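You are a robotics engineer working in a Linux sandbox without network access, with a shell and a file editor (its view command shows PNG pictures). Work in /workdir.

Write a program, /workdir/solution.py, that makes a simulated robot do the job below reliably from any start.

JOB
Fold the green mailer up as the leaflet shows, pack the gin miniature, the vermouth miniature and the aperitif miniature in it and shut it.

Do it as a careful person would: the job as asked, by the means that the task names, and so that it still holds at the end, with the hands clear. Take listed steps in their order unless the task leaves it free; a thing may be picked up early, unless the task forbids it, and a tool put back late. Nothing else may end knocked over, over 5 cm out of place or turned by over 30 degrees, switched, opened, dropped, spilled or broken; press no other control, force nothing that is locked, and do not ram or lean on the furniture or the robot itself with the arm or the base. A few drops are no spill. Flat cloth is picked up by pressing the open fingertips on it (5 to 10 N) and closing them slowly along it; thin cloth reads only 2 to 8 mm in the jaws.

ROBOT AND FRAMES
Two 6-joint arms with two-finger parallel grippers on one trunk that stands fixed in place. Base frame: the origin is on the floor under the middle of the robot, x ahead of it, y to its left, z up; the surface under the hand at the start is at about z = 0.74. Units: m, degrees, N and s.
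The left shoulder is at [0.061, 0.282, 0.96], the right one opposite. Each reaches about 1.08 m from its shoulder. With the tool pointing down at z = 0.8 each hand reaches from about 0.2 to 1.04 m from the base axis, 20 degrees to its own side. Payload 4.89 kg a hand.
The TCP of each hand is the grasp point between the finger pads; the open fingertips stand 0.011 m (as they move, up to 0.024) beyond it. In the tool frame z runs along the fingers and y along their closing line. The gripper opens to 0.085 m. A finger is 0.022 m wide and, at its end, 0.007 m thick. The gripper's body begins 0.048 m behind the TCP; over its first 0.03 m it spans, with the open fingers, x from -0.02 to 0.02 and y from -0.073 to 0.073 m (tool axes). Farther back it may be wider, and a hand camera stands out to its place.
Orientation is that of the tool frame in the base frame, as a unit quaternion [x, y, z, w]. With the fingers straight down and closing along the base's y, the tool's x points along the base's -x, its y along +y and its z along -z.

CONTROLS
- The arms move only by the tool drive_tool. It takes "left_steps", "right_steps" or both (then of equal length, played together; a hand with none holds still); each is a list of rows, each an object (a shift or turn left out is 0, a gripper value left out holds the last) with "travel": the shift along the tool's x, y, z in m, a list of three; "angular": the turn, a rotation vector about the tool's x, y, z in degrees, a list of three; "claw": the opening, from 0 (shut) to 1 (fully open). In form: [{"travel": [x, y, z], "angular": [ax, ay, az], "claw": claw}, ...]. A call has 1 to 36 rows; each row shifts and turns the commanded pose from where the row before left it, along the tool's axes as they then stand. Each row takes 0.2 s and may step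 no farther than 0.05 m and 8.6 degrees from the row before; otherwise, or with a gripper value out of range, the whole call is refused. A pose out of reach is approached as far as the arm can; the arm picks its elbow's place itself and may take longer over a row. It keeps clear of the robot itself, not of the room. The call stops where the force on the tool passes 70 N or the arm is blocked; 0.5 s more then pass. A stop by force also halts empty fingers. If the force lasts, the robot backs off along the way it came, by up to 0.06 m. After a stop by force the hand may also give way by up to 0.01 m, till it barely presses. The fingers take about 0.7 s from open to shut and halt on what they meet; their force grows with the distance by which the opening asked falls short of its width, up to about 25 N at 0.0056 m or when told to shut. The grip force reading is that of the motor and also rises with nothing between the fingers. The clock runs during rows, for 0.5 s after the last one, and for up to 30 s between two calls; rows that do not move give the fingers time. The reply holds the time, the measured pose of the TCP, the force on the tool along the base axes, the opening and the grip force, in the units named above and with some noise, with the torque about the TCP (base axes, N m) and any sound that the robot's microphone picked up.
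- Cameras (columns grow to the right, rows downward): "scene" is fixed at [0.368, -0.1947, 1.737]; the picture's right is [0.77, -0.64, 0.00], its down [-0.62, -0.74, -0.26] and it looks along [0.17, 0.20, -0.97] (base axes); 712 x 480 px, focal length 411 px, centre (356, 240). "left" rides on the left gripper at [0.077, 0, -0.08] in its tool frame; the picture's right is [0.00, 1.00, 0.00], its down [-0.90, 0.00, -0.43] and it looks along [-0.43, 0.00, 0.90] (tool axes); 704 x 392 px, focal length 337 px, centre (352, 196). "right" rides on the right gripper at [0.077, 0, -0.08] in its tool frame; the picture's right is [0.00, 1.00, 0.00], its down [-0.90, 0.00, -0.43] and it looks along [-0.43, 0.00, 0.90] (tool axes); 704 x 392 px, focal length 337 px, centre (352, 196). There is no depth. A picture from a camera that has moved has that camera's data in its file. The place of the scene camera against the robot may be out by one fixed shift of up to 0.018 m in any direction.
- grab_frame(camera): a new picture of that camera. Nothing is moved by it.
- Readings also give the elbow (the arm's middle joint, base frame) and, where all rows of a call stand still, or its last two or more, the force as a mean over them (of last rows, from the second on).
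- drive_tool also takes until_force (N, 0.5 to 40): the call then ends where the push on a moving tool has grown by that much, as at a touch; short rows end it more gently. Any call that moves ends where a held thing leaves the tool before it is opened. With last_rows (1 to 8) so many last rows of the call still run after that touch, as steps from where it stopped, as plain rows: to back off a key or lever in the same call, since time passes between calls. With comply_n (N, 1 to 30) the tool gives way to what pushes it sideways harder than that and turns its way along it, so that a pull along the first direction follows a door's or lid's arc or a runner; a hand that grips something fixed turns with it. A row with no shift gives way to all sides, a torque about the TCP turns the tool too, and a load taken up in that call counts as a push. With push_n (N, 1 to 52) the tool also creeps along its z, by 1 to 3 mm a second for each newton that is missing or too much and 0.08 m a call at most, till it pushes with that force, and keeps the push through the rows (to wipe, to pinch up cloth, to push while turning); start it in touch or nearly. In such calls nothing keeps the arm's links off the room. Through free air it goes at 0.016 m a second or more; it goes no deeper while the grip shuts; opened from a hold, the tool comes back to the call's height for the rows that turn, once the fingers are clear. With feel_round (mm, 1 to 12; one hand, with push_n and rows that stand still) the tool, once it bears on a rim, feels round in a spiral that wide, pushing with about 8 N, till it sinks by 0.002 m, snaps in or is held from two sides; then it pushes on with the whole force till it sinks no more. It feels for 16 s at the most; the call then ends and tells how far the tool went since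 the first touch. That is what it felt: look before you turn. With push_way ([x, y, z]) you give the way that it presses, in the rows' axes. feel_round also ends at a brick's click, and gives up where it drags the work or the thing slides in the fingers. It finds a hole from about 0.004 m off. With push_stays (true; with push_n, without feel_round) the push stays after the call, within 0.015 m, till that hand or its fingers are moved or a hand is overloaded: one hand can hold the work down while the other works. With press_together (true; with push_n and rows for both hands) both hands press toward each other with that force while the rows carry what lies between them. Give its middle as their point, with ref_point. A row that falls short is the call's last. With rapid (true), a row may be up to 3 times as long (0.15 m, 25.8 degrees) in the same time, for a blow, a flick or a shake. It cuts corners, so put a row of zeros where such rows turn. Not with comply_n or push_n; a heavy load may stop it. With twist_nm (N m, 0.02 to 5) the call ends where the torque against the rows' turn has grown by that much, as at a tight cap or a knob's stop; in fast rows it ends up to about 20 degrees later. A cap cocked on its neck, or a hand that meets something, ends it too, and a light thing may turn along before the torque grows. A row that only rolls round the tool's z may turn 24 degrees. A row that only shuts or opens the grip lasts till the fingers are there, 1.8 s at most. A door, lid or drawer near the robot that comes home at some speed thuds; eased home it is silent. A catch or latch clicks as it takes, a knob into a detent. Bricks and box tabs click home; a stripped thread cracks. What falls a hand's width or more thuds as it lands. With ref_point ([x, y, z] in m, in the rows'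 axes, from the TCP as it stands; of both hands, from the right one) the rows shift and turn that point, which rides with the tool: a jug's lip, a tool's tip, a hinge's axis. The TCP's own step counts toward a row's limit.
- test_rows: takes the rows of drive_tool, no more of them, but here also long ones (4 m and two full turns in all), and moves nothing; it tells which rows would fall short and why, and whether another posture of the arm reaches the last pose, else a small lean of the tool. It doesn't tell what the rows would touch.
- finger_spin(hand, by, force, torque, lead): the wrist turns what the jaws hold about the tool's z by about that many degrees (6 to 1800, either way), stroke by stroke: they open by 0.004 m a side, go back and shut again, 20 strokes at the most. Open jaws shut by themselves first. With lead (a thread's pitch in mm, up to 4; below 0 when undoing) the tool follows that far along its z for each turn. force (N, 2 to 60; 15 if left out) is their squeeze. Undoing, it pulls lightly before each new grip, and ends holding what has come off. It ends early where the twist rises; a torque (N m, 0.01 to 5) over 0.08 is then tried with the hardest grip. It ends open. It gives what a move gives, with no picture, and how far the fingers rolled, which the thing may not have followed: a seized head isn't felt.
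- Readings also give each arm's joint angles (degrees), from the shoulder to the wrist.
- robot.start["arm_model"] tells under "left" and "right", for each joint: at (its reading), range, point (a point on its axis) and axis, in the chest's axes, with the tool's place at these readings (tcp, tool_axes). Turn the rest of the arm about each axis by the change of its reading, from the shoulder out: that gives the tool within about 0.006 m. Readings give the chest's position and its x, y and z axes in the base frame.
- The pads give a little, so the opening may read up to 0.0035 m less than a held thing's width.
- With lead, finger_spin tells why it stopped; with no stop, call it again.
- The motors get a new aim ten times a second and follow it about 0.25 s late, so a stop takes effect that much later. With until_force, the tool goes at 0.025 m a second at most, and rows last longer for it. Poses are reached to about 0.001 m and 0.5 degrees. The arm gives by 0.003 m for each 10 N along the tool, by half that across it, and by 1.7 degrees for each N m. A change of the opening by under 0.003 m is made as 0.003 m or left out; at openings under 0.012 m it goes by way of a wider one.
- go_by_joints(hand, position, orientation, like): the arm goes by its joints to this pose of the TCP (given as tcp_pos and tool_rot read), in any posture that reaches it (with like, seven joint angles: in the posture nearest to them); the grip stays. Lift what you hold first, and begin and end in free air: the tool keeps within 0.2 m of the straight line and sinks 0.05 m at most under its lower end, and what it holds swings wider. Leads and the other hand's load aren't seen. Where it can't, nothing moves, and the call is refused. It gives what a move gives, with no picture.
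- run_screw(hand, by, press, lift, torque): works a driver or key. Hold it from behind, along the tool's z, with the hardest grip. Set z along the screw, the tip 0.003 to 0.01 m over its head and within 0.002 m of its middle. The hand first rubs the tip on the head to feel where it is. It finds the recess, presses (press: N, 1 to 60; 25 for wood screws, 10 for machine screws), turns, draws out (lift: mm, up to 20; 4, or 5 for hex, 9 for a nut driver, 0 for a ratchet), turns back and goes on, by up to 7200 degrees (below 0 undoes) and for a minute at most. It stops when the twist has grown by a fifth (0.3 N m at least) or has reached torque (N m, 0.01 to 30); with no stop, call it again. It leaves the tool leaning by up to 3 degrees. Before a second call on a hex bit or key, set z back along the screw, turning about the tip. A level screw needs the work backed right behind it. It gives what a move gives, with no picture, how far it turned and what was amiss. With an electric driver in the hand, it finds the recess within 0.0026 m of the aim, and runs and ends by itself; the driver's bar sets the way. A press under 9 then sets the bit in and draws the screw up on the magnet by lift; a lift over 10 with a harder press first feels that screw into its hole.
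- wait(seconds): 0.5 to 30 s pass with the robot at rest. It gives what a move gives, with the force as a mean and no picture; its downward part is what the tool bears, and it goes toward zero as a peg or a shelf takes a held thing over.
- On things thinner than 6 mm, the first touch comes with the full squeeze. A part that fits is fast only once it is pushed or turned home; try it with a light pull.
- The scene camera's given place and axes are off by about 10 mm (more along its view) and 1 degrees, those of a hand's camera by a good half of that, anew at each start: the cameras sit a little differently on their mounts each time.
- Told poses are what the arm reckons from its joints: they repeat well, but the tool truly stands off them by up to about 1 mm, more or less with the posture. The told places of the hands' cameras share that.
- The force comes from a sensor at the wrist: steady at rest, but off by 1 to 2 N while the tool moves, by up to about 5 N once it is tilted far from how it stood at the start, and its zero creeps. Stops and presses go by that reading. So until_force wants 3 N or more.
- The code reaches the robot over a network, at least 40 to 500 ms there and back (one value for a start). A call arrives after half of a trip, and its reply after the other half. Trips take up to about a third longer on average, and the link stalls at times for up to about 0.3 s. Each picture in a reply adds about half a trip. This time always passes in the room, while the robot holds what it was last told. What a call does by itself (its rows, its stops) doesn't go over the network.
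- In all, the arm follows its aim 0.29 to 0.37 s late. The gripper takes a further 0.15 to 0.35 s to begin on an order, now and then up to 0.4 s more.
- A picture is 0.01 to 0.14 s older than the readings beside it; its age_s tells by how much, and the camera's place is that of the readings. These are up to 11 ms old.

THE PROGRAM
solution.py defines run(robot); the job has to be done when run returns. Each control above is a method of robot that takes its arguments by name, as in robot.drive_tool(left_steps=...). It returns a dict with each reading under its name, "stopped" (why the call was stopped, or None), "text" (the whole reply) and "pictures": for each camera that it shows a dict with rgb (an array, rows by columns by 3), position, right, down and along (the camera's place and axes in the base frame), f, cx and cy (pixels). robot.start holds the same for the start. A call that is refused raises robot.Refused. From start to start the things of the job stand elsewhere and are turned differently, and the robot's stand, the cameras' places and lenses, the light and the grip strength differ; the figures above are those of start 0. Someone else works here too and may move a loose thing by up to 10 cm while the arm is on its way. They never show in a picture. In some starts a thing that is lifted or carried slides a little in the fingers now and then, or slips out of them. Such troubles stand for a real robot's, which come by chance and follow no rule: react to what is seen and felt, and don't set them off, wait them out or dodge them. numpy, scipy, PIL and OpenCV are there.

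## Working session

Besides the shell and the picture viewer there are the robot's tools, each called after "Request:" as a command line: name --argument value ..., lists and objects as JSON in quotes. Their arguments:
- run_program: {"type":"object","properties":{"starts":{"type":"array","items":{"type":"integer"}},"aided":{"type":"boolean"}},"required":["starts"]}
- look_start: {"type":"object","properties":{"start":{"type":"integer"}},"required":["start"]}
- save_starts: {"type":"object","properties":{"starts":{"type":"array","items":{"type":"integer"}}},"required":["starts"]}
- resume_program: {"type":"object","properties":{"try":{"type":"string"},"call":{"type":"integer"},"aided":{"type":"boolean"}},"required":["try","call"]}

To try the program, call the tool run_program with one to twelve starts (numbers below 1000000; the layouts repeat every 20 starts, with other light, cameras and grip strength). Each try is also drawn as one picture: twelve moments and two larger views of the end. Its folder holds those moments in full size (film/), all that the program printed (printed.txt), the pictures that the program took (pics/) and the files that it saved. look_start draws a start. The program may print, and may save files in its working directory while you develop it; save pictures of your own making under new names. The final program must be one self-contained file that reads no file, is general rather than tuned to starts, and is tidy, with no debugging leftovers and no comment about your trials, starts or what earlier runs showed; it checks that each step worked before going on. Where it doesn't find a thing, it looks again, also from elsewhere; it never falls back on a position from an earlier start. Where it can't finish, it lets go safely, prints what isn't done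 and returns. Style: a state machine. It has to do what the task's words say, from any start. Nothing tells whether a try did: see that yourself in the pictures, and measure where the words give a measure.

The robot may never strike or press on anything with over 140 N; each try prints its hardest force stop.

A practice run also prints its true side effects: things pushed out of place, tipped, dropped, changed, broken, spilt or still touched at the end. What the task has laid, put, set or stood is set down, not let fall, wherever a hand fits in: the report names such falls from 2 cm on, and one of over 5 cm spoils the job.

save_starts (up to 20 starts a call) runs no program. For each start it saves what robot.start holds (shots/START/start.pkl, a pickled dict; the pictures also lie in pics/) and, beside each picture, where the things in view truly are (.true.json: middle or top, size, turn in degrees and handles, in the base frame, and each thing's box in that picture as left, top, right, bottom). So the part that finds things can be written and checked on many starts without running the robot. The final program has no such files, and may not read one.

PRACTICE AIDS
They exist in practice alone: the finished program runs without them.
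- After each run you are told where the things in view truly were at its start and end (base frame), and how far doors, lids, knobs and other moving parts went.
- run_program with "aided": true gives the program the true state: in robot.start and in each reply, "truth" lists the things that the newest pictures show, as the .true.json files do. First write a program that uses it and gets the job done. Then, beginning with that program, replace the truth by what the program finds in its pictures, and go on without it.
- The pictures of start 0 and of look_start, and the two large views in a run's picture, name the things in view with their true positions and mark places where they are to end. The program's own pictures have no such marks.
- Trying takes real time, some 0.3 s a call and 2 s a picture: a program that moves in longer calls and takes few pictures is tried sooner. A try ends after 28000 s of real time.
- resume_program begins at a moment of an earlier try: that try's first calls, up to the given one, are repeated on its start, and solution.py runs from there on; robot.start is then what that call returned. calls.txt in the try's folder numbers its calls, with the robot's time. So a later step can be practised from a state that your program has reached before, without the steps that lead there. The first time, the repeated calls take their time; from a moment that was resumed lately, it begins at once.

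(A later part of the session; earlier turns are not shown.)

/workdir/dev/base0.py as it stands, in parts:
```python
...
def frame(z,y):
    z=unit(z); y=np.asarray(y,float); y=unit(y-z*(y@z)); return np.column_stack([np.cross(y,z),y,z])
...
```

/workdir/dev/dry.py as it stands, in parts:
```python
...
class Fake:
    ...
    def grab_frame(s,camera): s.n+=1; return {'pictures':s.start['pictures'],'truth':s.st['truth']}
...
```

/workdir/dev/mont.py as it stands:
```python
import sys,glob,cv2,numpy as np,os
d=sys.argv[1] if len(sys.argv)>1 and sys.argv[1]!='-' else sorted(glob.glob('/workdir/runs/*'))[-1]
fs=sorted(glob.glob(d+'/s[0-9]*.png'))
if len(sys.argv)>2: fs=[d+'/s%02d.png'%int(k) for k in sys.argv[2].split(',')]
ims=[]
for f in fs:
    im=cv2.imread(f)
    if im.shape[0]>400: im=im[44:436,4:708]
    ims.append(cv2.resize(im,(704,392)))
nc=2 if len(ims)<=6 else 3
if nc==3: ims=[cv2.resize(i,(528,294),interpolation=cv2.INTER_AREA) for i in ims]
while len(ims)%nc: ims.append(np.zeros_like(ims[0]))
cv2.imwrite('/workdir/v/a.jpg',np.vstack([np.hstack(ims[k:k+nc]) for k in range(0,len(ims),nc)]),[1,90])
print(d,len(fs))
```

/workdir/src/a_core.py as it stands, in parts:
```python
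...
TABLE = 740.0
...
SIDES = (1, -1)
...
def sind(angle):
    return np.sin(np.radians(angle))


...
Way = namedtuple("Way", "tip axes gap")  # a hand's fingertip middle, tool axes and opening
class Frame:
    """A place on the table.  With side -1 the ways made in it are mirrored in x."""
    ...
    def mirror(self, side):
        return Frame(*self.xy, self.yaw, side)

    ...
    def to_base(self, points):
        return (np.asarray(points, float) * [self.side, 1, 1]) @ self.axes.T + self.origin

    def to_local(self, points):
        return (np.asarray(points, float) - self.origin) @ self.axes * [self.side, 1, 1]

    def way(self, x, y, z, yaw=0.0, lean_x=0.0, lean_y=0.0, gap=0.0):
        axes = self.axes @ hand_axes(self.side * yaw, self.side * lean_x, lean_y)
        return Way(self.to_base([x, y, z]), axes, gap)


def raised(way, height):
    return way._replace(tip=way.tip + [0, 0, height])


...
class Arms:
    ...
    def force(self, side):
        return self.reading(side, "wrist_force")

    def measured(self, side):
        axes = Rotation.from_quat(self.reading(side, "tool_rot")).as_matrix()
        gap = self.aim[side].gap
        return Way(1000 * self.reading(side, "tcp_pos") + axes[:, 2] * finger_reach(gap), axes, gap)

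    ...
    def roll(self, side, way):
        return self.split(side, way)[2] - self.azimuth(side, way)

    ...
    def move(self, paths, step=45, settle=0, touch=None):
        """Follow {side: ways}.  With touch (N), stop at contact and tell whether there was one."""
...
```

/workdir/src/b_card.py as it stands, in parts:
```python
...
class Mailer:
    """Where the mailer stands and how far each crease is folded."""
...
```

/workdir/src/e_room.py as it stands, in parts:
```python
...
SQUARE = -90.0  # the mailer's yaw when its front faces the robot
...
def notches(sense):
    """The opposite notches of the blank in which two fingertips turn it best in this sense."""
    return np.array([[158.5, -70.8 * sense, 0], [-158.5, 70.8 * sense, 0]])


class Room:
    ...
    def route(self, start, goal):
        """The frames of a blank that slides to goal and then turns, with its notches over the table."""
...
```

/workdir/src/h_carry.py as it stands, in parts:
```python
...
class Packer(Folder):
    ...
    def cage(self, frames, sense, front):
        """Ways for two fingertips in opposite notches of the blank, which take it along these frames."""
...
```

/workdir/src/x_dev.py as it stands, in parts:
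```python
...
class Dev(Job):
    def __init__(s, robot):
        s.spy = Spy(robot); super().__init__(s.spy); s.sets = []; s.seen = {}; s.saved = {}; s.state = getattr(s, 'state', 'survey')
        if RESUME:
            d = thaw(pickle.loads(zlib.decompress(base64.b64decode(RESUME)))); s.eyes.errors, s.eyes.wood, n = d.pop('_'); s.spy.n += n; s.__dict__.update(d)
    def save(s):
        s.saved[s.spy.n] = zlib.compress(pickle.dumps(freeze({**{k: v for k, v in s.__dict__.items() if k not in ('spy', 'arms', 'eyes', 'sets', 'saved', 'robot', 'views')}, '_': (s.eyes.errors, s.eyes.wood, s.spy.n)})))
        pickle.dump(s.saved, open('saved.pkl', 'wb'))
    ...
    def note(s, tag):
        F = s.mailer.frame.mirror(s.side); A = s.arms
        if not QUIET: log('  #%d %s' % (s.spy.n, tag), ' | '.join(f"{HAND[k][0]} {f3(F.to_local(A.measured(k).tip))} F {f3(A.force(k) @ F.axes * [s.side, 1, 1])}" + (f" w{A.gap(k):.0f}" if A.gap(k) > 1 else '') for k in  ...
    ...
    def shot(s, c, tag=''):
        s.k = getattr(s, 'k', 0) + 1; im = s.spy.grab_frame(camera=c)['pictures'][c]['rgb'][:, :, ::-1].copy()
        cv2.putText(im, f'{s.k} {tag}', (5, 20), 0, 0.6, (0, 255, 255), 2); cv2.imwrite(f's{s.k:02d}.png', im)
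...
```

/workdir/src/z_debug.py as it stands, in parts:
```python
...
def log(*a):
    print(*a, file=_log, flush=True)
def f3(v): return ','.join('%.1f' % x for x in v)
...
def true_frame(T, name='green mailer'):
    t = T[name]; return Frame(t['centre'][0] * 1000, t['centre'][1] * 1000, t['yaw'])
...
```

```bash
cd /workdir && dev/L
```

```text
== #1 survey t=1
== #13 clear t=13
  #20 picked gin l 164.7,266.6,45.6 F 0.6,-0.4,-2.0 w44 | r -20.3,-209.6,250.8 F -0.1,-0.5,-0.3  
  #23 down l 15.6,438.5,8.5 F -0.2,0.1,-1.2 w44 | r -20.3,-209.7,250.8 F -0.1,-0.5,-0.1  
#29 seen 614.0,-120.0,-14.0 
== #29 clear t=40
  #36 picked aperitif r 5.0,-222.2,44.1 F -0.1,-0.8,-1.9 w44 | l -138.1,428.2,250.1 F -0.8,-0.2,0.0  
  #39 down r -7.0,-244.8,7.1 F 0.0,-0.9,0.4 w44 | l -138.2,428.3,250.1 F -0.8,-0.1,-0.1  
#45 seen 614.0,-120.0,-14.0 
== #45 clear t=71
  #52 picked vermouth l -90.4,390.1,44.7 F 0.3,0.7,-1.7 w44 | r -21.5,-209.9,249.6 F 0.6,-1.5,0.1  
  #55 down l -125.6,464.0,7.8 F 0.4,0.3,1.6 w44 | r -21.4,-209.9,249.7 F 0.6,-1.3,0.0  
#61 seen 614.0,-120.0,-14.0 
== #61 clear t=101
== #61 place t=101
  #64 caged l 158.2,70.6,-0.1 F 1.8,1.2,3.6 | r -157.9,-69.9,-0.3 F -1.0,-1.6,2.7  
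  #65 pushed l 145.7,139.2,-0.2 F 1.7,-1.3,1.9 | r -171.0,-1.4,-0.3 F -1.0,-4.5,4.2  
#70 seen 641.0,-63.0,-13.0 
== #70 clear t=116
== #70 place t=116
  #73 caged l -160.1,70.0,-0.3 F -0.4,1.5,1.6 | r 160.0,-72.9,-0.4 F 3.7,-3.7,6.3  
SETBACK stopped in row 5 (right hand): the force on the tool passed its limit at 70 N (the readings are from after the stop); the commanded pose is now the measured one
  #74 at l -162.5,71.2,-0.1 F 0.0,0.1,0.8 | r 160.6,-59.5,-0.3 F 1.2,-1.0,1.3  
```

```bash
cd /workdir && cat > /tmp/e1.py <<'E'
def experiment(J):
    A=J.arms; B=Frame(0,0,0)
    def w(x,y,z,yaw): return B.way(x,y,z,yaw)
    A.move({-1:[Frame(620,0,SQUARE).mirror(-1).way(380,-40,250,90,12)]})
    for x,y0,y1 in ((475,-230,-290),(700,-230,-350),(860,-200,-350)):
      for yaw in (0,-90):
        for z,step in ((-1,20),(-1,6),(0,20),(0.6,20)):
            try:
                A.move({1:[w(x,y0,40,yaw),w(x,y0,8,yaw)]}); A.move({1:[w(x,y0,z,yaw)]},step=5,settle=2)
                s='z%.1f F%s'%(A.measured(1).tip[2]-TABLE,f3(A.force(1)))
                A.move({1:[w(x,y1,z,yaw)]},step=step); s+=' > z%.1f F%s'%(A.measured(1).tip[2]-TABLE,f3(A.force(1)))
                A.move({1:[w(x,y0,z,yaw)]},step=step); s+=' > z%.1f F%s'%(A.measured(1).tip[2]-TABLE,f3(A.force(1)))
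            except Setback as e: s+=' STOP '+str(e)[:18]+f3(A.measured(1).tip)
            log(x,yaw,z,step,s)
            A.move({1:[raised(A.aim[1],40)]})
E
dev/mk -e /tmp/e1.py 045_start0 70
```

```text
(no output)
```

Request:
resume_program --try "045_start0" --call 70 --aided true

```text
start 0: the program ran to its end; ended at 339 s after 122 calls; force stops 0; side effects: none; picture: runs/046_start0/film.png
truly, at the start (base frame, m): green mailer middle [0.614, -0.12, 0.742], turned -14.0 degrees; gin miniature middle [0.52, 0.189, 0.75], turned -7.0 degrees; green mailer inside top [0.615, -0.116, 0.743], turned -14.0 degrees; vermouth miniature middle [0.805, 0.244, 0.75], turned -55.0 degrees; aperitif miniature middle [0.56, -0.345, 0.75], turned 149.0 degrees; green mailer tuck flap middle [0.679, 0.14, 0.742], turned to 0.0 degrees (shut 90.0, open 0.0); green mailer front wall middle [0.592, -0.208, 0.742], turned to -0.0 degrees (shut 90.0, open 0.0); green mailer right front ear middle [0.705, -0.235, 0.742], turned to -0.0 degrees (shut 90.0, open 0.0); copper tray middle [0.645, 0.495, 0.751], turned -90.0 degrees; green mailer left front ear middle [0.48, -0.179, 0.742], turned to -0.0 degrees (shut 90.0, open 0.0); green mailer lid middle [0.658, 0.056, 0.742], turned to 0.0 degrees (shut 90.0, open 0.0); green mailer left lid wing middle [0.555, 0.082, 0.742], turned to 0.0 degrees (shut 90.0, open 0.0); green mailer right outer wall middle [0.737, -0.15, 0.742], turned to -0.0 degrees (shut 90.0, open 0.0); green mailer right lid wing middle [0.761, 0.031, 0.742], turned to -0.0 degrees (shut 90.0, open 0.0); green mailer right wall top middle [0.771, -0.159, 0.742], turned to -0.0 degrees (shut 90.0, open 0.0); green mailer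 left outer wall middle [0.492, -0.089, 0.742], turned to -0.1 degrees (shut 90.0, open 0.0)
truly, at the end (base frame, m): green mailer middle [0.641, -0.063, 0.742], turned -13.0 degrees; gin miniature middle [0.692, 0.309, 0.75], turned 90.0 degrees; green mailer inside top [0.642, -0.059, 0.743], turned -13.0 degrees; vermouth miniature middle [0.836, 0.3, 0.75], turned 90.0 degrees; aperitif miniature middle [0.558, -0.355, 0.75], turned -90.0 degrees; green mailer right inner wall middle [0.833, -0.105, 0.742], turned to 0.0 degrees (shut 90.0, open 0.0); green mailer right wall top middle [0.799, -0.098, 0.742], turned to 0.0 degrees (shut 90.0, open 0.0); green mailer right front ear middle [0.735, -0.176, 0.742], turned to 0.2 degrees (shut 90.0, open 0.0); green mailer right outer wall middle [0.764, -0.09, 0.742], turned to -0.0 degrees (shut 90.0, open 0.0); green mailer right back ear middle [0.774, 0.0, 0.742], turned to 0.0 degrees (shut 90.0, open 0.0); green mailer front wall middle [0.621, -0.152, 0.742], turned to -0.0 degrees (shut 90.0, open 0.0); copper tray middle [0.645, 0.495, 0.751], turned -90.0 degrees; mailer leaflet middle [1.026, 0.059, 0.873], turned -92.0 degrees; green mailer right lid wing middle [0.784, 0.092, 0.742], turned to 0.0 degrees (shut 90.0, open 0.0); green mailer back wall middle [0.661, 0.027, 0.742], turned to -0.0 degrees (shut 90.0, open 0.0); green mailer tuck flap middle [0.699, 0.199, 0.742], turned to 0.0 degrees (shut 90.0, open 0.0)
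truly, parts that move: green mailer tuck flap turns from 90 (shut) to 0 (open) degrees: 0 at the start, 0 to 0 on the way, 0 at the end; green mailer front wall turns from 90 (shut) to 0 (open) degrees: -0 at the start, -0 to -0 on the way, -0 at the end; green mailer right front ear turns from 90 (shut) to 0 (open) degrees: -0 at the start, -0 to 0.2 on the way, 0.2 at the end; green mailer left front ear turns from 90 (shut) to 0 (open) degrees: -0 at the start, -0 to -0 on the way, 0 at the end; green mailer lid turns from 90 (shut) to 0 (open) degrees: 0 at the start, 0 to 0 on the way, 0 at the end; green mailer left lid wing turns from 90 (shut) to 0 (open) degrees: 0 at the start, 0 to 0.1 on the way, 0.1 at the end; green mailer right outer wall turns from 90 (shut) to 0 (open) degrees: -0 at the start, -0 to -0 on the way, -0 at the end; green mailer right lid wing turns from 90 (shut) to 0 (open) degrees: -0 at the start, -0 to -0 on the way, 0 at the end
```

```bash
cd /workdir && dev/L
```

```text
475 0 -1 20 z-0.3 F-1.0,-0.8,1.2 > z-0.4 F-1.2,0.8,2.2 > z-0.1 F-0.5,-1.4,-0.2
475 0 -1 6 z-0.1 F-1.2,-1.3,1.0 > z-0.4 F-1.3,-0.2,0.8 > z-0.3 F-1.4,-1.2,-0.4
475 0 0 20 z0.5 F-0.8,-0.5,0.2 > z0.3 F-0.7,-0.7,-0.6 > z0.3 F-0.7,-1.4,-0.5
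475 0 0.6 20 z1.3 F-0.9,-0.8,0.2 > z0.6 F-0.4,-0.4,-0.5 > z0.5 F-0.7,-0.8,-0.3
475 -90 -1 20 z-0.3 F-0.8,-1.1,3.3 > z-0.3 F-1.3,1.3,2.9 > z-0.1 F-1.4,-3.9,3.3
475 -90 -1 6 z-0.4 F-2.2,-0.9,2.8 > z-0.6 F-1.5,1.6,3.0 > z-0.2 F-0.6,-3.1,2.9
475 -90 0 20 z-0.0 F-0.5,-1.0,-0.3 > z-0.1 F-0.7,-0.2,-0.6 > z-0.3 F-0.7,-1.4,-0.3
475 -90 0.6 20 z0.3 F-0.9,-0.8,-0.1 > z-0.1 F-1.0,-0.3,-0.4 > z0.3 F-0.8,-0.9,-0.6
700 0 -1 20 z-0.5 F-1.8,-1.3,3.9 > z-0.2 F-0.7,3.0,4.5 > z-0.3 F-0.8,-4.6,5.3
700 0 -1 6 z-0.3 F-2.3,-0.8,4.9 > z-0.4 F-0.5,2.9,5.0 > z-0.1 F-0.6,-5.2,5.1
700 0 0 20 z-0.4 F-1.4,-1.1,2.4 > z-0.2 F-1.1,1.4,2.1 > z-0.4 F-1.7,-3.0,2.9
700 0 0.6 20 z-0.4 F-1.5,-1.0,0.8 > z-0.5 F-0.6,1.7,3.0 > z-0.3 F-1.1,-2.6,2.0
700 -90 -1 20 z-0.3 F-2.5,-1.0,5.4 > z-0.4 F-1.0,3.8,5.9 > z-0.2 F-0.8,-5.6,7.1
700 -90 -1 6 z-0.4 F-2.6,-1.3,5.7 > z-0.4 F-1.0,4.2,6.8 > z-0.3 F-0.6,-5.7,6.9
700 -90 0 20 z-0.3 F-0.9,-0.9,3.7 > z-0.5 F-0.7,2.9,4.9 > z-0.3 F-1.5,-4.7,4.9
700 -90 0.6 20 z-0.3 F-1.1,-0.6,3.2 > z-0.1 F-0.9,2.0,2.9 > z-0.4 F-2.3,-2.6,2.2
860 0 -1 20 z-0.3 F-3.0,-1.6,8.0 > z-0.3 F-1.1,5.0,8.6 > z-0.4 F-1.2,-7.2,9.0
860 0 -1 6 z-0.4 F-3.1,-1.4,8.1 > z-0.5 F-1.5,5.1,8.3 > z-0.3 F-1.8,-6.1,8.0
860 0 0 20 z-0.4 F-2.9,-1.2,6.4 > z-0.4 F-1.3,4.2,7.5 > z-0.4 F-0.7,-6.7,7.9
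860 0 0.6 20 z-0.4 F-2.7,-0.8,4.3 > z-0.5 F-1.0,3.9,5.7 > z-0.3 F-1.2,-6.1,7.2
860 -90 -1 20 z-0.2 F-3.9,-0.6,8.7 > z-0.2 F-0.9,6.4,10.1 > z-0.3 F-1.9,-7.4,10.3
860 -90 -1 6 z-0.3 F-3.3,-0.7,7.4 > z-0.2 F0.2,5.3,9.0 > z-0.4 F-1.3,-6.5,8.3
860 -90 0 20 z-0.3 F-3.0,-0.8,6.7 > z-0.3 F-0.5,4.9,7.9 > z-0.3 F-2.0,-6.5,9.3
860 -90 0.6 20 z-0.3 F-2.4,-1.4,6.1 > z-0.3 F-0.6,4.1,7.3 > z-0.1 F-1.9,-5.7,7.9
```

```bash
cd /workdir && cat > /tmp/e1.py <<'E'
def experiment(J):
    A=J.arms; B=Frame(0,0,0)
    log(J.spy.start['right_tool_rot'],A.reply['right_tool_rot'],J.spy.start['right_tcp_pos'],A.reply['right_tcp_pos'])
    def err(s):
        m=A.measured(s); return f3(m.tip-A.aim[s].tip)+' r '+','.join('%.2f'%v for v in Rotation.from_matrix(m.axes@A.aim[s].axes.T).as_rotvec(True))
    for x,y,z,yaw,lx in ((600,300,200,0,0),(450,200,60,0,0),(450,200,50,0,0),(450,200,60,0,0),(600,200,60,0,0),(750,200,60,0,0),(850,200,60,0,0),(850,200,50,0,0),(750,200,60,0,0),(600,200,60,0,0),(600,200,60,90,0),(600,200,60,90,35),(600,200,60,-90,0),(450,200,60,0,0),(450,200,60,0,0)):
        A.move({s:[Frame(x,0,SQUARE).mirror(s).way(y,0,z,yaw,lx)] for s in SIDES},settle=2)
        log(x,y,z,yaw,lx,'R',err(1),'| L',err(-1))
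E
dev/mk -e /tmp/e1.py
```

```text
(no output)
```

Request:
run_program --starts '[13]' --aided true

```text
start 13: the program ran to its end; ended at 39 s after 16 calls; force stops 0; side effects: none; picture: runs/047_start13/film.png
truly, at the start (base frame, m): green mailer middle [0.745, -0.091, 0.742], turned 83.0 degrees; gin miniature middle [0.658, 0.134, 0.75], turned -125.0 degrees; green mailer inside top [0.741, -0.091, 0.743], turned 83.0 degrees; vermouth miniature middle [0.874, 0.262, 0.75], turned 71.0 degrees; aperitif miniature middle [0.556, -0.328, 0.75], turned 170.0 degrees; green mailer right inner wall middle [0.769, 0.104, 0.742], turned to -0.0 degrees (shut 90.0, open 0.0); green mailer right back ear middle [0.669, 0.035, 0.742], turned to -0.0 degrees (shut 90.0, open 0.0); green mailer right wall top middle [0.765, 0.069, 0.742], turned to -0.0 degrees (shut 90.0, open 0.0); green mailer right lid wing middle [0.577, 0.036, 0.742], turned to -0.0 degrees (shut 90.0, open 0.0); green mailer right outer wall middle [0.76, 0.034, 0.742], turned to 0.0 degrees (shut 90.0, open 0.0); green mailer left lid wing middle [0.551, -0.174, 0.742], turned to -0.0 degrees (shut 90.0, open 0.0); green mailer left back ear middle [0.641, -0.196, 0.742], turned to -0.0 degrees (shut 90.0, open 0.0); green mailer right front ear middle [0.848, 0.013, 0.742], turned to -0.0 degrees (shut 90.0, open 0.0); green mailer back wall middle [0.654, -0.08, 0.742], turned to 0.0 degrees (shut 90.0, open 0.0); green mailer left inner wall middle [0.72, -0.287, 0.742], turned to -0.0 degrees (shut 90.0, open 0.0); copper tray middle [0.645, 0.445, 0.751], turned -90.0 degrees
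truly, at the end (base frame, m): green mailer middle [0.745, -0.091, 0.742], turned 83.0 degrees; gin miniature middle [0.658, 0.134, 0.75], turned -125.0 degrees; green mailer inside top [0.741, -0.091, 0.743], turned 83.0 degrees; vermouth miniature middle [0.874, 0.262, 0.75], turned 71.0 degrees; aperitif miniature middle [0.556, -0.328, 0.75], turned 170.0 degrees; green mailer left lid wing middle [0.551, -0.174, 0.742], turned to -0.0 degrees (shut 90.0, open 0.0); green mailer tuck flap middle [0.479, -0.058, 0.741], turned to 0.0 degrees (shut 90.0, open 0.0); green mailer lid middle [0.564, -0.069, 0.742], turned to -0.0 degrees (shut 90.0, open 0.0); green mailer left back ear middle [0.641, -0.196, 0.742], turned to -0.0 degrees (shut 90.0, open 0.0); green mailer right lid wing middle [0.577, 0.036, 0.742], turned to -0.0 degrees (shut 90.0, open 0.0); green mailer back wall middle [0.654, -0.08, 0.742], turned to 0.0 degrees (shut 90.0, open 0.0); green mailer right back ear middle [0.669, 0.035, 0.742], turned to -0.0 degrees (shut 90.0, open 0.0); green mailer left outer wall middle [0.729, -0.217, 0.742], turned to 0.0 degrees (shut 90.0, open 0.0); green mailer left wall top middle [0.725, -0.252, 0.742], turned to -0.0 degrees (shut 90.0, open 0.0); green mailer left inner wall middle [0.72, -0.287, 0.742], turned to -0.0 degrees (shut 90.0, open 0.0); copper tray middle [0.645, 0.445, 0.751], turned -90.0 degrees
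truly, parts that move: green mailer right inner wall turns from 90 (shut) to 0 (open) degrees: -0 at the start, -0 to -0 on the way, -0 at the end; green mailer right back ear turns from 90 (shut) to 0 (open) degrees: -0 at the start, -0 to -0 on the way, -0 at the end; green mailer right wall top turns from 90 (shut) to 0 (open) degrees: -0 at the start, -0 to -0 on the way, -0 at the end; green mailer right lid wing turns from 90 (shut) to 0 (open) degrees: -0 at the start, -0 to -0 on the way, -0 at the end; green mailer right outer wall turns from 90 (shut) to 0 (open) degrees: 0 at the start, 0 to 0 on the way, 0 at the end; green mailer left lid wing turns from 90 (shut) to 0 (open) degrees: -0 at the start, -0 to -0 on the way, -0 at the end; green mailer left back ear turns from 90 (shut) to 0 (open) degrees: -0 at the start, -0 to -0 on the way, -0 at the end; green mailer right front ear turns from 90 (shut) to 0 (open) degrees: -0 at the start, -0 to -0 on the way, -0 at the end
```

```bash
cd /workdir && dev/L
```

```text
[0.0, 1.0, 0.0, 0.0] [0.0, 1.0, 0.0, 0.0] [0.5394, -0.2631, 1.0473] [0.5394, -0.2631, 1.0472]
600 300 200 0 0 R -0.2,0.5,0.5 r 0.11,-0.23,-0.00 | L -0.5,-0.4,-0.2 r -0.00,0.11,-0.11
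450 200 60 0 0 R -0.2,0.2,0.4 r 0.11,-0.23,-0.00 | L -0.1,-1.0,0.7 r -0.00,0.11,-0.11
450 200 50 0 0 R -0.1,0.0,0.4 r 0.00,-0.11,-0.00 | L -0.0,-0.6,0.7 r -0.00,0.11,-0.11
450 200 60 0 0 R -0.2,-0.2,0.7 r 0.00,-0.11,-0.00 | L 0.1,-0.8,0.7 r -0.00,0.11,-0.11
600 200 60 0 0 R -0.3,-0.4,0.2 r 0.00,-0.11,-0.00 | L -0.0,-0.2,0.4 r -0.00,0.11,-0.11
750 200 60 0 0 R 0.4,0.6,0.5 r 0.00,-0.11,-0.00 | L -0.2,-0.4,0.1 r -0.00,0.23,-0.11
850 200 60 0 0 R -0.5,0.3,0.2 r 0.00,-0.11,-0.00 | L -0.5,-0.8,0.2 r -0.00,0.11,-0.11
850 200 50 0 0 R -0.2,0.4,0.1 r 0.00,-0.11,-0.00 | L -0.0,-0.8,0.3 r -0.00,0.11,-0.11
750 200 60 0 0 R -0.2,0.4,0.2 r 0.00,-0.11,-0.00 | L -0.2,-0.6,-0.0 r -0.00,0.11,-0.11
600 200 60 0 0 R -0.1,0.1,0.3 r 0.00,-0.11,-0.00 | L -0.0,-0.8,0.7 r -0.00,0.11,-0.11
600 200 60 90 0 R 0.2,0.2,0.3 r 0.08,0.08,0.16 | L 0.1,-0.7,-0.2 r 0.08,0.08,-0.00
600 200 60 90 35 R 0.2,0.5,0.2 r -0.03,-0.15,0.21 | L 0.3,-0.3,0.2 r 0.18,0.05,-0.10
600 200 60 -90 0 R 0.1,0.6,-0.0 r 0.24,0.08,-0.16 | L 0.2,-0.0,-0.0 r -0.08,-0.08,0.08
450 200 60 0 0 R 0.4,0.6,-0.2 r 0.11,-0.11,-0.23 | L 0.8,-0.8,0.3 r -0.11,-0.11,-0.00
450 200 60 0 0 R 0.5,0.6,-0.2 r 0.11,-0.11,-0.23 | L 0.8,-0.8,0.3 r -0.11,-0.11,-0.11
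```

```bash
cd /workdir && python3 - <<'E'
s=open('src/x_dev.py').read()
s=s.replace("s.eyes.errors, s.eyes.wood, n = d.pop('_'); s.spy.n += n;","s.eyes.errors, s.eyes.wood, n, *aim = d.pop('_'); s.spy.n += n; s.arms.aim.update({k: Way(*w) for a in aim for k, w in a.items()});")
s=s.replace("s.eyes.wood, s.spy.n)})","s.eyes.wood, s.spy.n, {k: tuple(w) for k, w in s.arms.aim.items()})})")
open('src/x_dev.py','w').write(s)
E
cat > /tmp/e1.py <<'E'
def experiment(J):
    A=J.arms; J.side=1
    frames=J.route(); paths=J.cage(frames,-1,J.room.front); frame=frames[0]
    log([f3([*f.xy,f.yaw]) for f in frames[:6]])
    beside={s:p[0]._replace(tip=p[0].tip+frame.axes@(np.sign(frame.to_local(p[0].tip))*[5,5,0])) for s,p in paths.items()}
    A.move({s:[raised(w,150),raised(w,10)] for s,w in beside.items()},settle=2)
    for s in SIDES: A.aim[s]=A.aim[s]._replace(tip=A.measured(s).tip)
    A.move({s:[w,paths[s][0]] for s,w in beside.items()},step=5); J.shot('right'); J.shot('left')
    for k in range(1,7):
        try: A.move({s:[p[k]] for s,p in paths.items()},step=20)
        except Setback as e: log('STOP',e); break
        J.shot('right' if k%2 else 'left'); T=true_frame(J.spy.T); J.mailer=Mailer(T); J.note(f3([*T.xy,T.yaw]))
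E
dev/mk -e /tmp/e1.py 045_start0 70
```

```text
(no output)
```

Request:
resume_program --try "045_start0" --call 70 --aided true

```text
start 0: the program crashed; ended at 127 s after 9 calls; force stops 0; side effects: kit box right side is still touched; kit box left side is still touched; picture: runs/048_start0/film.png
truly, at the start (base frame, m): green mailer middle [0.614, -0.12, 0.742], turned -14.0 degrees; gin miniature middle [0.52, 0.189, 0.75], turned -7.0 degrees; green mailer inside top [0.615, -0.116, 0.743], turned -14.0 degrees; vermouth miniature middle [0.805, 0.244, 0.75], turned -55.0 degrees; aperitif miniature middle [0.56, -0.345, 0.75], turned 149.0 degrees; green mailer tuck flap middle [0.679, 0.14, 0.742], turned to 0.0 degrees (shut 90.0, open 0.0); green mailer front wall middle [0.592, -0.208, 0.742], turned to -0.0 degrees (shut 90.0, open 0.0); green mailer right front ear middle [0.705, -0.235, 0.742], turned to -0.0 degrees (shut 90.0, open 0.0); copper tray middle [0.645, 0.495, 0.751], turned -90.0 degrees; green mailer left front ear middle [0.48, -0.179, 0.742], turned to -0.0 degrees (shut 90.0, open 0.0); green mailer lid middle [0.658, 0.056, 0.742], turned to 0.0 degrees (shut 90.0, open 0.0); green mailer left lid wing middle [0.555, 0.082, 0.742], turned to 0.0 degrees (shut 90.0, open 0.0); green mailer right outer wall middle [0.737, -0.15, 0.742], turned to -0.0 degrees (shut 90.0, open 0.0); green mailer right lid wing middle [0.761, 0.031, 0.742], turned to -0.0 degrees (shut 90.0, open 0.0); green mailer right wall top middle [0.771, -0.159, 0.742], turned to -0.0 degrees (shut 90.0, open 0.0); green mailer left outer wall middle [0.492, -0.089, 0.742], turned to -0.1 degrees (shut 90.0, open 0.0)
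truly, at the end (base frame, m): green mailer middle [0.641, -0.052, 0.742], turned -17.0 degrees; gin miniature middle [0.692, 0.309, 0.75], turned 90.0 degrees; green mailer inside top [0.643, -0.048, 0.743], turned -17.0 degrees; aperitif miniature middle [0.558, -0.355, 0.75], turned -90.0 degrees; green mailer left front ear middle [0.504, -0.104, 0.742], turned to 0.0 degrees (shut 90.0, open 0.0); green mailer right back ear middle [0.779, -0.001, 0.742], turned to 0.0 degrees (shut 90.0, open 0.0); green mailer right wall top middle [0.796, -0.1, 0.742], turned to 0.0 degrees (shut 90.0, open 0.0); green mailer left wall top middle [0.487, -0.004, 0.742], turned to 0.0 degrees (shut 90.0, open 0.0); green mailer left outer wall middle [0.521, -0.015, 0.742], turned to -0.0 degrees (shut 90.0, open 0.0); green mailer right inner wall middle [0.83, -0.111, 0.742], turned to 0.0 degrees (shut 90.0, open 0.0); green mailer right outer wall middle [0.762, -0.09, 0.742], turned to 0.0 degrees (shut 90.0, open 0.0); green mailer left inner wall middle [0.453, 0.006, 0.742], turned to 0.0 degrees (shut 90.0, open 0.0); green mailer right lid wing middle [0.797, 0.09, 0.742], turned to 0.0 degrees (shut 90.0, open 0.0); green mailer front wall middle [0.614, -0.139, 0.742], turned to 0.0 degrees (shut 90.0, open 0.0); green mailer left back ear middle [0.557, 0.068, 0.742], turned to 1.1 degrees (shut 90.0, open 0.0); green mailer right front ear middle [0.726, -0.173, 0.742], turned to 0.2 degrees (shut 90.0, open 0.0)
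truly, parts that move: green mailer tuck flap turns from 90 (shut) to 0 (open) degrees: 0 at the start, 0 to 0 on the way, 0 at the end; green mailer front wall turns from 90 (shut) to 0 (open) degrees: -0 at the start, -0 to -0 on the way, 0 at the end; green mailer right front ear turns from 90 (shut) to 0 (open) degrees: -0 at the start, -0 to 0.2 on the way, 0.2 at the end; green mailer left front ear turns from 90 (shut) to 0 (open) degrees: -0 at the start, -0 to -0 on the way, 0 at the end; green mailer lid turns from 90 (shut) to 0 (open) degrees: 0 at the start, 0 to 0 on the way, 0 at the end; green mailer left lid wing turns from 90 (shut) to 0 (open) degrees: 0 at the start, 0 to 0.1 on the way, 0.1 at the end; green mailer right outer wall turns from 90 (shut) to 0 (open) degrees: -0 at the start, -0 to -0 on the way, 0 at the end; green mailer right lid wing turns from 90 (shut) to 0 (open) degrees: -0 at the start, -0 to -0 on the way, 0 at the end
Traceback (most recent call last):
  File "solution.py", line 1228, in run
    if 'experiment' in globals(): return experiment(J)
                                         ~~~~~~~~~~^^^
  File "solution.py", line 1244, in experiment
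    try: A.move({s:[p[k]] for s,p in paths.items()},step=20)
                    ~^^^
IndexError: list index out of range
```

```bash
cd /workdir && dev/L; python3 dev/mont.py - 1,2,3,4; sed -n 72,76p runs/045_start0/calls.txt | cut -c1-300
```

```text
['641.0,-63.0,-13.0', '642.4,-55.5,-13.0', '644.9,-53.9,-18.9', '645.6,-51.7,-24.8', '644.4,-49.0,-30.8', '641.4,-45.7,-36.7']
  #77 641.0,-60.0,-13.0 r -157.0,-66.2,-0.1 F -0.9,-2.8,1.9 | l 158.5,74.1,-0.3 F -0.9,-1.9,2.8  
  #79 641.0,-52.0,-17.0 r -156.0,-66.2,-0.4 F -0.2,-3.7,3.1 | l 164.7,65.6,-0.3 F -2.6,2.2,2.0  
/workdir/runs/048_start0 4
72 123.3 s drive_tool
73 124.9 s drive_tool
74 126.3 s drive_tool
```

View /workdir/v/a.jpg

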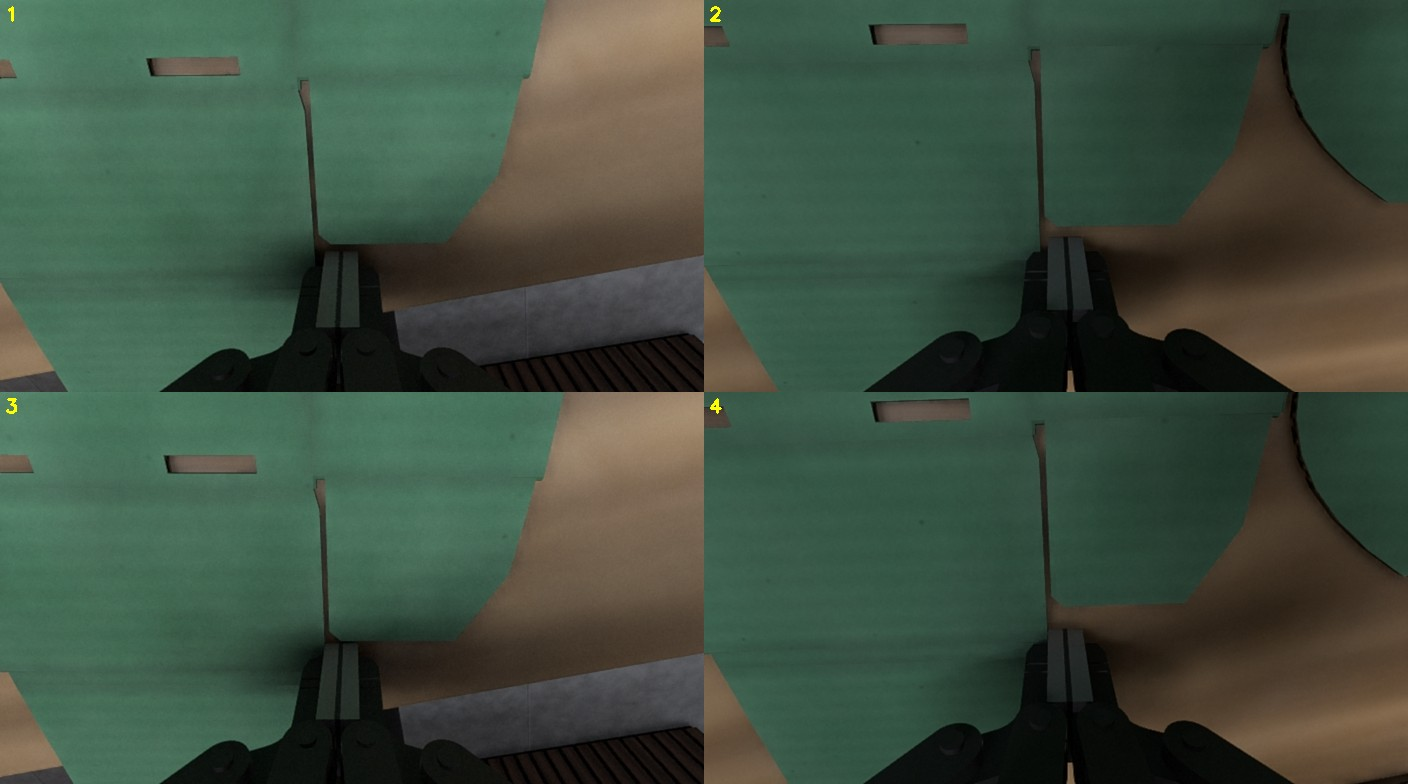

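```bash
cd /workdir && cat > /tmp/e1.py <<'E'
def experiment(J):
    A=J.arms; J.side=1
    def now():
        J.spy.grab_frame(camera='scene'); J.spy.grab_frame(camera='left'); return true_frame(J.spy.T)
    def push(goal,sense,narrow,z,step):
        F=now(); frames=J.room.route(F,goal)
        seats=np.array([[154.8,-74.5*sense,0],[-154.8,74.5*sense,0]]) if narrow else notches(sense)
        if frames[0].to_base(seats)[0,1]>frames[0].to_base(seats)[1,1]: seats=seats[::-1]
        paths={}
        for s,(x,y,_) in zip(SIDES,seats):
            for yaw in ((0,180) if narrow else -90*np.sign(x)*np.array([1,-1])):
                paths[s]=[f.way(x,y,z,yaw) for f in frames]
                if all(abs(A.roll(s,w))<160 for w in paths[s]): break
        beside={s:p[0]._replace(tip=p[0].tip+F.axes@(np.sign(F.to_local(p[0].tip))*[5,5,0])) for s,p in paths.items()}
        A.move({s:[raised(w,100),raised(w,8)] for s,w in beside.items()},settle=2)
        for s in SIDES: A.aim[s]=A.aim[s]._replace(tip=A.measured(s).tip)
        t=''
        try:
            A.move({s:[w,paths[s][0]] for s,w in beside.items()},step=5); A.move(paths,step=step,settle=2)
        except Setback as e: t='STOP '+str(e)[11:32]
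        t+=' z '+f3([A.measured(s).tip[2]-TABLE for s in SIDES])+' Fz '+f3([A.force(s)[2] for s in SIDES])
        A.move({s:[raised(A.aim[s],100)] for s in SIDES}); F=now()
        log('sense',sense,'narrow',narrow,'z',z,'step',step,'err',f3([*(F.xy-frames[-1].xy),F.yaw-frames[-1].yaw]),t)
    push(Frame(600,0,-50),1,1,0.3,10)
    for narrow in (1,0):
        for z,step in ((0.5,20),(0.5,10),(-1,20)):
            for goal,sense in ((Frame(600,0,-100),-1),(Frame(600,0,-60),1),(Frame(610,30,-100),1),(Frame(590,-20,-65),-1)): push(goal,sense,narrow,z,step)
E
dev/mk -e /tmp/e1.py 045_start0 70
```

```text
(no output)
```

Request:
resume_program --try "045_start0" --call 70 --aided true

```text
start 0: the program ran to its end; ended at 351 s after 201 calls; force stops 3, the hardest at 70 N; side effects: none; picture: runs/049_start0/film.png
truly, at the start (base frame, m): green mailer middle [0.614, -0.12, 0.742], turned -14.0 degrees; gin miniature middle [0.52, 0.189, 0.75], turned -7.0 degrees; green mailer inside top [0.615, -0.116, 0.743], turned -14.0 degrees; vermouth miniature middle [0.805, 0.244, 0.75], turned -55.0 degrees; aperitif miniature middle [0.56, -0.345, 0.75], turned 149.0 degrees; green mailer tuck flap middle [0.679, 0.14, 0.742], turned to 0.0 degrees (shut 90.0, open 0.0); green mailer front wall middle [0.592, -0.208, 0.742], turned to -0.0 degrees (shut 90.0, open 0.0); green mailer right front ear middle [0.705, -0.235, 0.742], turned to -0.0 degrees (shut 90.0, open 0.0); copper tray middle [0.645, 0.495, 0.751], turned -90.0 degrees; green mailer left front ear middle [0.48, -0.179, 0.742], turned to -0.0 degrees (shut 90.0, open 0.0); green mailer lid middle [0.658, 0.056, 0.742], turned to 0.0 degrees (shut 90.0, open 0.0);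 green mailer left lid wing middle [0.555, 0.082, 0.742], turned to 0.0 degrees (shut 90.0, open 0.0); green mailer right outer wall middle [0.737, -0.15, 0.742], turned to -0.0 degrees (shut 90.0, open 0.0); green mailer right lid wing middle [0.761, 0.031, 0.742], turned to -0.0 degrees (shut 90.0, open 0.0); green mailer right wall top middle [0.771, -0.159, 0.742], turned to -0.0 degrees (shut 90.0, open 0.0); green mailer left outer wall middle [0.492, -0.089, 0.742], turned to -0.1 degrees (shut 90.0, open 0.0)
truly, at the end (base frame, m): green mailer middle [0.603, -0.02, 0.742], turned -67.0 degrees; gin miniature middle [0.692, 0.309, 0.75], turned 90.0 degrees; green mailer inside top [0.606, -0.018, 0.743], turned -67.0 degrees; vermouth miniature middle [0.836, 0.3, 0.75], turned 90.0 degrees; aperitif miniature middle [0.558, -0.355, 0.75], turned -90.0 degrees; green mailer left front ear middle [0.474, 0.052, 0.742], turned to 0.1 degrees (shut 90.0, open 0.0); green mailer right back ear middle [0.731, -0.091, 0.742], turned to 0.2 degrees (shut 90.0, open 0.0); green mailer left wall top middle [0.539, 0.129, 0.742], turned to 0.4 degrees (shut 90.0, open 0.0); green mailer right wall top middle [0.666, -0.169, 0.742], turned to 0.2 degrees (shut 90.0, open 0.0); green mailer left outer wall middle [0.553, 0.096, 0.742], turned to 0.0 degrees (shut 90.0, open 0.0); green mailer right outer wall middle [0.652, -0.136, 0.742], turned to 0.0 degrees (shut 90.0, open 0.0); green mailer left inner wall middle [0.525, 0.162, 0.742], turned to 0.1 degrees (shut 90.0, open 0.0); green mailer right inner wall middle [0.68, -0.201, 0.742], turned to 0.0 degrees (shut 90.0, open 0.0); green mailer right lid wing middle [0.812, -0.046, 0.742], turned to 0.1 degrees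 (shut 90.0, open 0.0); green mailer front wall middle [0.519, -0.056, 0.741], turned to 0.0 degrees (shut 90.0, open 0.0); green mailer back wall middle [0.687, 0.016, 0.742], turned to -0.0 degrees (shut 90.0, open 0.0)
truly, parts that move: green mailer tuck flap turns from 90 (shut) to 0 (open) degrees: 0 at the start, 0 to 0 on the way, 0 at the end; green mailer front wall turns from 90 (shut) to 0 (open) degrees: -0 at the start, -0 to 0.2 on the way, 0 at the end; green mailer right front ear turns from 90 (shut) to 0 (open) degrees: -0 at the start, -0 to 0.2 on the way, 0 at the end; green mailer left front ear turns from 90 (shut) to 0 (open) degrees: -0 at the start, -0.1 to 0.1 on the way, 0.1 at the end; green mailer lid turns from 90 (shut) to 0 (open) degrees: 0 at the start, 0 to 0 on the way, 0 at the end; green mailer left lid wing turns from 90 (shut) to 0 (open) degrees: 0 at the start, 0 to 0.1 on the way, 0.1 at the end; green mailer right outer wall turns from 90 (shut) to 0 (open) degrees: -0 at the start, -0.1 to -0 on the way, 0 at the end; green mailer right lid wing turns from 90 (shut) to 0 (open) degrees: -0 at the start, -0 to 0.1 on the way, 0.1 at the end
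```

```bash
cd /workdir && dev/L
```

```text
sense 1 narrow 1 z 0.3 step 10 err -1.1,-11.0,6.0  z 2.5,0.1 Fz 4.3,-0.8
sense -1 narrow 1 z 0.5 step 20 err -1.0,-7.0,1.0  z 2.0,0.8 Fz 1.2,-1.0
sense 1 narrow 1 z 0.5 step 20 err -10.6,-10.0,-7.0  z 2.5,0.2 Fz 9.0,-1.3
sense 1 narrow 1 z 0.5 step 20 err -12.0,-19.0,21.0  z 2.5,0.4 Fz 5.9,-0.8
sense -1 narrow 1 z 0.5 step 20 err -5.2,9.0,-8.0  z 0.8,2.6 Fz -0.5,4.8
sense -1 narrow 1 z 0.5 step 10 err -11.0,-1.0,5.0  z 0.9,2.5 Fz -0.5,5.7
sense 1 narrow 1 z 0.5 step 10 err -5.6,-9.0,-6.0  z 2.4,0.5 Fz 6.6,-0.4
sense 1 narrow 1 z 0.5 step 10 err -10.0,-15.0,13.0  z 2.5,0.3 Fz 5.1,-0.9
sense -1 narrow 1 z 0.5 step 10 err -3.2,9.0,-9.0  z 1.8,2.4 Fz 3.0,5.5
sense -1 narrow 1 z -1 step 20 err 0.0,2.0,1.0  z -0.0,-0.3 Fz -1.1,5.3
sense 1 narrow 1 z -1 step 20 err -19.6,8.0,-12.0 STOP row 10 (right hand):  z -0.2,-0.2 Fz 1.0,-0.5
sense 1 narrow 1 z -1 step 20 err -7.0,-27.0,27.0 STOP row 4 (right hand): t z -0.2,-0.0 Fz -0.1,2.5
sense -1 narrow 1 z -1 step 20 err 1.8,1.0,-2.0  z -0.5,-0.3 Fz 1.6,-1.4
sense -1 narrow 0 z 0.5 step 20 err 7.0,-9.0,16.0  z 2.5,2.6 Fz 3.5,5.6
sense 1 narrow 0 z 0.5 step 20 err -2.6,4.0,-1.0  z 0.3,0.4 Fz -0.4,-0.8
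sense 1 narrow 0 z 0.5 step 20 err -3.0,0.0,2.0  z 0.3,0.3 Fz -0.8,-1.2
sense -1 narrow 0 z 0.5 step 20 err -0.2,0.0,-1.0  z 0.1,1.1 Fz -0.9,-0.1
sense -1 narrow 0 z 0.5 step 10 err 5.0,-6.0,10.0  z 2.5,2.6 Fz 5.1,6.0
sense 1 narrow 0 z 0.5 step 10 err -2.6,3.0,-1.0  z 0.8,0.3 Fz -0.1,-0.8
sense 1 narrow 0 z 0.5 step 10 err -1.0,1.0,2.0  z -0.0,-0.0 Fz -0.6,0.1
sense -1 narrow 0 z 0.5 step 10 err 1.8,1.0,-2.0  z 1.1,1.1 Fz -0.6,-1.3
sense -1 narrow 0 z -1 step 20 err -2.0,-3.0,2.0  z -0.3,1.7 Fz 1.9,8.3
sense 1 narrow 0 z -1 step 20 err -27.6,17.0,-18.0 STOP row 9 (right hand): t z -0.1,-0.1 Fz -1.0,0.0
sense 1 narrow 0 z -1 step 20 err -9.0,1.0,2.0  z -0.3,-0.1 Fz 3.1,-0.4
sense -1 narrow 0 z -1 step 20 err -0.2,0.0,-2.0  z -0.3,-0.3 Fz 1.6,3.1
```

```bash
cd /workdir && python3 - <<'E'
s=open('/tmp/e1.py').read()
s=s.replace("def push(goal,sense,narrow,z,step):","def push(goal,sense,lean,z,step,narrow=0):")
s=s.replace("paths[s]=[f.way(x,y,z,yaw) for f in frames]","paths[s]=[f.way(x,y+np.sign(y)*0.5,z+7.3*sind(lean),yaw,0,np.sign(y)*lean) for f in frames]")
s=s.replace("'narrow',narrow","'lean',lean").replace("-TABLE for s","-TABLE-7.3*sind(lean) for s")
s=s[:s.index("    push(Frame(600,0,-50)")]+'''    push(Frame(600,0,-60),1,15,0,8)
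    for lean,z,step in ((15,0.3,8),(0,-0.2,8),(25,0.3,8),(15,0.3,16)):
            for goal,sense in ((Frame(600,0,-105),-1),(Frame(600,0,-60),1),(Frame(610,30,-100),1),(Frame(590,-20,-65),-1)): push(goal,sense,lean,z,step)
'''
open('/tmp/e1.py','w').write(s)
E
dev/mk -e /tmp/e1.py 045_start0 70
```

```text
(no output)
```

Request:
resume_program --try "045_start0" --call 70 --aided true

```text
start 0: the program ran to its end; ended at 321 s after 138 calls; force stops 0; side effects: none; picture: runs/050_start0/film.png
truly, at the start (base frame, m): green mailer middle [0.614, -0.12, 0.742], turned -14.0 degrees; gin miniature middle [0.52, 0.189, 0.75], turned -7.0 degrees; green mailer inside top [0.615, -0.116, 0.743], turned -14.0 degrees; vermouth miniature middle [0.805, 0.244, 0.75], turned -55.0 degrees; aperitif miniature middle [0.56, -0.345, 0.75], turned 149.0 degrees; green mailer tuck flap middle [0.679, 0.14, 0.742], turned to 0.0 degrees (shut 90.0, open 0.0); green mailer front wall middle [0.592, -0.208, 0.742], turned to -0.0 degrees (shut 90.0, open 0.0); green mailer right front ear middle [0.705, -0.235, 0.742], turned to -0.0 degrees (shut 90.0, open 0.0); copper tray middle [0.645, 0.495, 0.751], turned -90.0 degrees; green mailer left front ear middle [0.48, -0.179, 0.742], turned to -0.0 degrees (shut 90.0, open 0.0); green mailer lid middle [0.658, 0.056, 0.742], turned to 0.0 degrees (shut 90.0, open 0.0); green mailer left lid wing middle [0.555, 0.082, 0.742], turned to 0.0 degrees (shut 90.0, open 0.0); green mailer right outer wall middle [0.737, -0.15, 0.742], turned to -0.0 degrees (shut 90.0, open 0.0); green mailer right lid wing middle [0.761, 0.031, 0.742], turned to -0.0 degrees (shut 90.0, open 0.0); green mailer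 right wall top middle [0.771, -0.159, 0.742], turned to -0.0 degrees (shut 90.0, open 0.0); green mailer left outer wall middle [0.492, -0.089, 0.742], turned to -0.1 degrees (shut 90.0, open 0.0)
truly, at the end (base frame, m): green mailer middle [0.605, -0.019, 0.742], turned -66.0 degrees; gin miniature middle [0.692, 0.309, 0.75], turned 90.0 degrees; green mailer inside top [0.609, -0.018, 0.743], turned -66.0 degrees; vermouth miniature middle [0.836, 0.3, 0.75], turned 90.0 degrees; aperitif miniature middle [0.558, -0.355, 0.75], turned -90.0 degrees; green mailer right back ear middle [0.734, -0.089, 0.742], turned to 0.2 degrees (shut 90.0, open 0.0); green mailer left front ear middle [0.476, 0.051, 0.742], turned to 0.1 degrees (shut 90.0, open 0.0); green mailer right wall top middle [0.67, -0.167, 0.742], turned to 0.2 degrees (shut 90.0, open 0.0); green mailer left wall top middle [0.54, 0.129, 0.742], turned to -0.1 degrees (shut 90.0, open 0.0); green mailer right outer wall middle [0.656, -0.135, 0.742], turned to -0.0 degrees (shut 90.0, open 0.0); green mailer left outer wall middle [0.555, 0.096, 0.742], turned to 0.0 degrees (shut 90.0, open 0.0); green mailer right inner wall middle [0.684, -0.2, 0.742], turned to 0.1 degrees (shut 90.0, open 0.0); green mailer left inner wall middle [0.526, 0.161, 0.742], turned to 0.1 degrees (shut 90.0, open 0.0); green mailer right lid wing middle [0.814, -0.043, 0.742], turned to 0.0 degrees (shut 90.0, open 0.0); green mailer front wall middle [0.522, -0.056, 0.742], turned to 0.0 degrees (shut 90.0, open 0.0); green mailer back wall middle [0.689, 0.018, 0.741], turned to -0.0 degrees (shut 90.0, open 0.0)
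truly, parts that move: green mailer tuck flap turns from 90 (shut) to 0 (open) degrees: 0 at the start, 0 to 0 on the way, 0 at the end; green mailer front wall turns from 90 (shut) to 0 (open) degrees: -0 at the start, -0 to 0.1 on the way, 0 at the end; green mailer right front ear turns from 90 (shut) to 0 (open) degrees: -0 at the start, -0 to 0.2 on the way, 0.1 at the end; green mailer left front ear turns from 90 (shut) to 0 (open) degrees: -0 at the start, -0 to 0.5 on the way, 0.1 at the end; green mailer lid turns from 90 (shut) to 0 (open) degrees: 0 at the start, 0 to 0 on the way, 0 at the end; green mailer left lid wing turns from 90 (shut) to 0 (open) degrees: 0 at the start, 0 to 0.1 on the way, 0 at the end; green mailer right outer wall turns from 90 (shut) to 0 (open) degrees: -0 at the start, -0 to -0 on the way, -0 at the end; green mailer right lid wing turns from 90 (shut) to 0 (open) degrees: -0 at the start, -0 to -0 on the way, 0 at the end
```

```bash
cd /workdir && dev/L
```

```text
sense 1 lean 15 z 0 step 8 err -7.6,-28.0,19.0  z 1.4,0.4 Fz 2.6,-0.6
sense -1 lean 15 z 0.3 step 8 err 6.0,-23.0,34.0  z 1.6,1.7 Fz 2.7,2.6
sense 1 lean 15 z 0.3 step 8 err -2.6,-4.0,-8.0  z 1.6,1.5 Fz 2.4,2.1
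sense 1 lean 15 z 0.3 step 8 err -4.0,0.0,2.0  z 1.2,1.0 Fz -1.3,-1.3
sense -1 lean 15 z 0.3 step 8 err 4.8,3.0,-2.0  z 0.1,0.3 Fz 0.3,-0.9
sense -1 lean 0 z -0.2 step 8 err 0.0,-5.0,2.0  z 2.1,-0.0 Fz 3.1,-0.6
sense 1 lean 0 z -0.2 step 8 err -2.6,4.0,-2.0  z -0.3,0.2 Fz 1.1,-0.8
sense 1 lean 0 z -0.2 step 8 err -1.0,1.0,2.0  z 0.6,-0.1 Fz -0.8,1.0
sense -1 lean 0 z -0.2 step 8 err 2.8,3.0,-2.0  z -0.5,-0.1 Fz -0.6,-1.0
sense -1 lean 25 z 0.3 step 8 err 13.0,-9.0,22.0  z 1.8,1.2 Fz 0.6,3.1
sense 1 lean 25 z 0.3 step 8 err -8.6,4.0,-13.0  z 1.0,1.4 Fz 0.7,1.5
sense 1 lean 25 z 0.3 step 8 err -8.0,2.0,2.0  z 0.6,-0.2 Fz -1.3,-1.7
sense -1 lean 25 z 0.3 step 8 err 5.8,3.0,-2.0  z -0.3,0.4 Fz 0.6,-0.8
sense -1 lean 15 z 0.3 step 16 err 0.0,-12.0,22.0  z 1.7,1.6 Fz 3.0,2.8
sense 1 lean 15 z 0.3 step 16 err -4.6,-2.0,-11.0  z 1.5,1.5 Fz 5.0,4.8
sense 1 lean 15 z 0.3 step 16 err -7.0,1.0,2.0  z 0.9,0.5 Fz -0.9,-1.1
sense -1 lean 15 z 0.3 step 16 err 1.8,1.0,-1.0  z 0.3,0.1 Fz 0.0,-1.0
```

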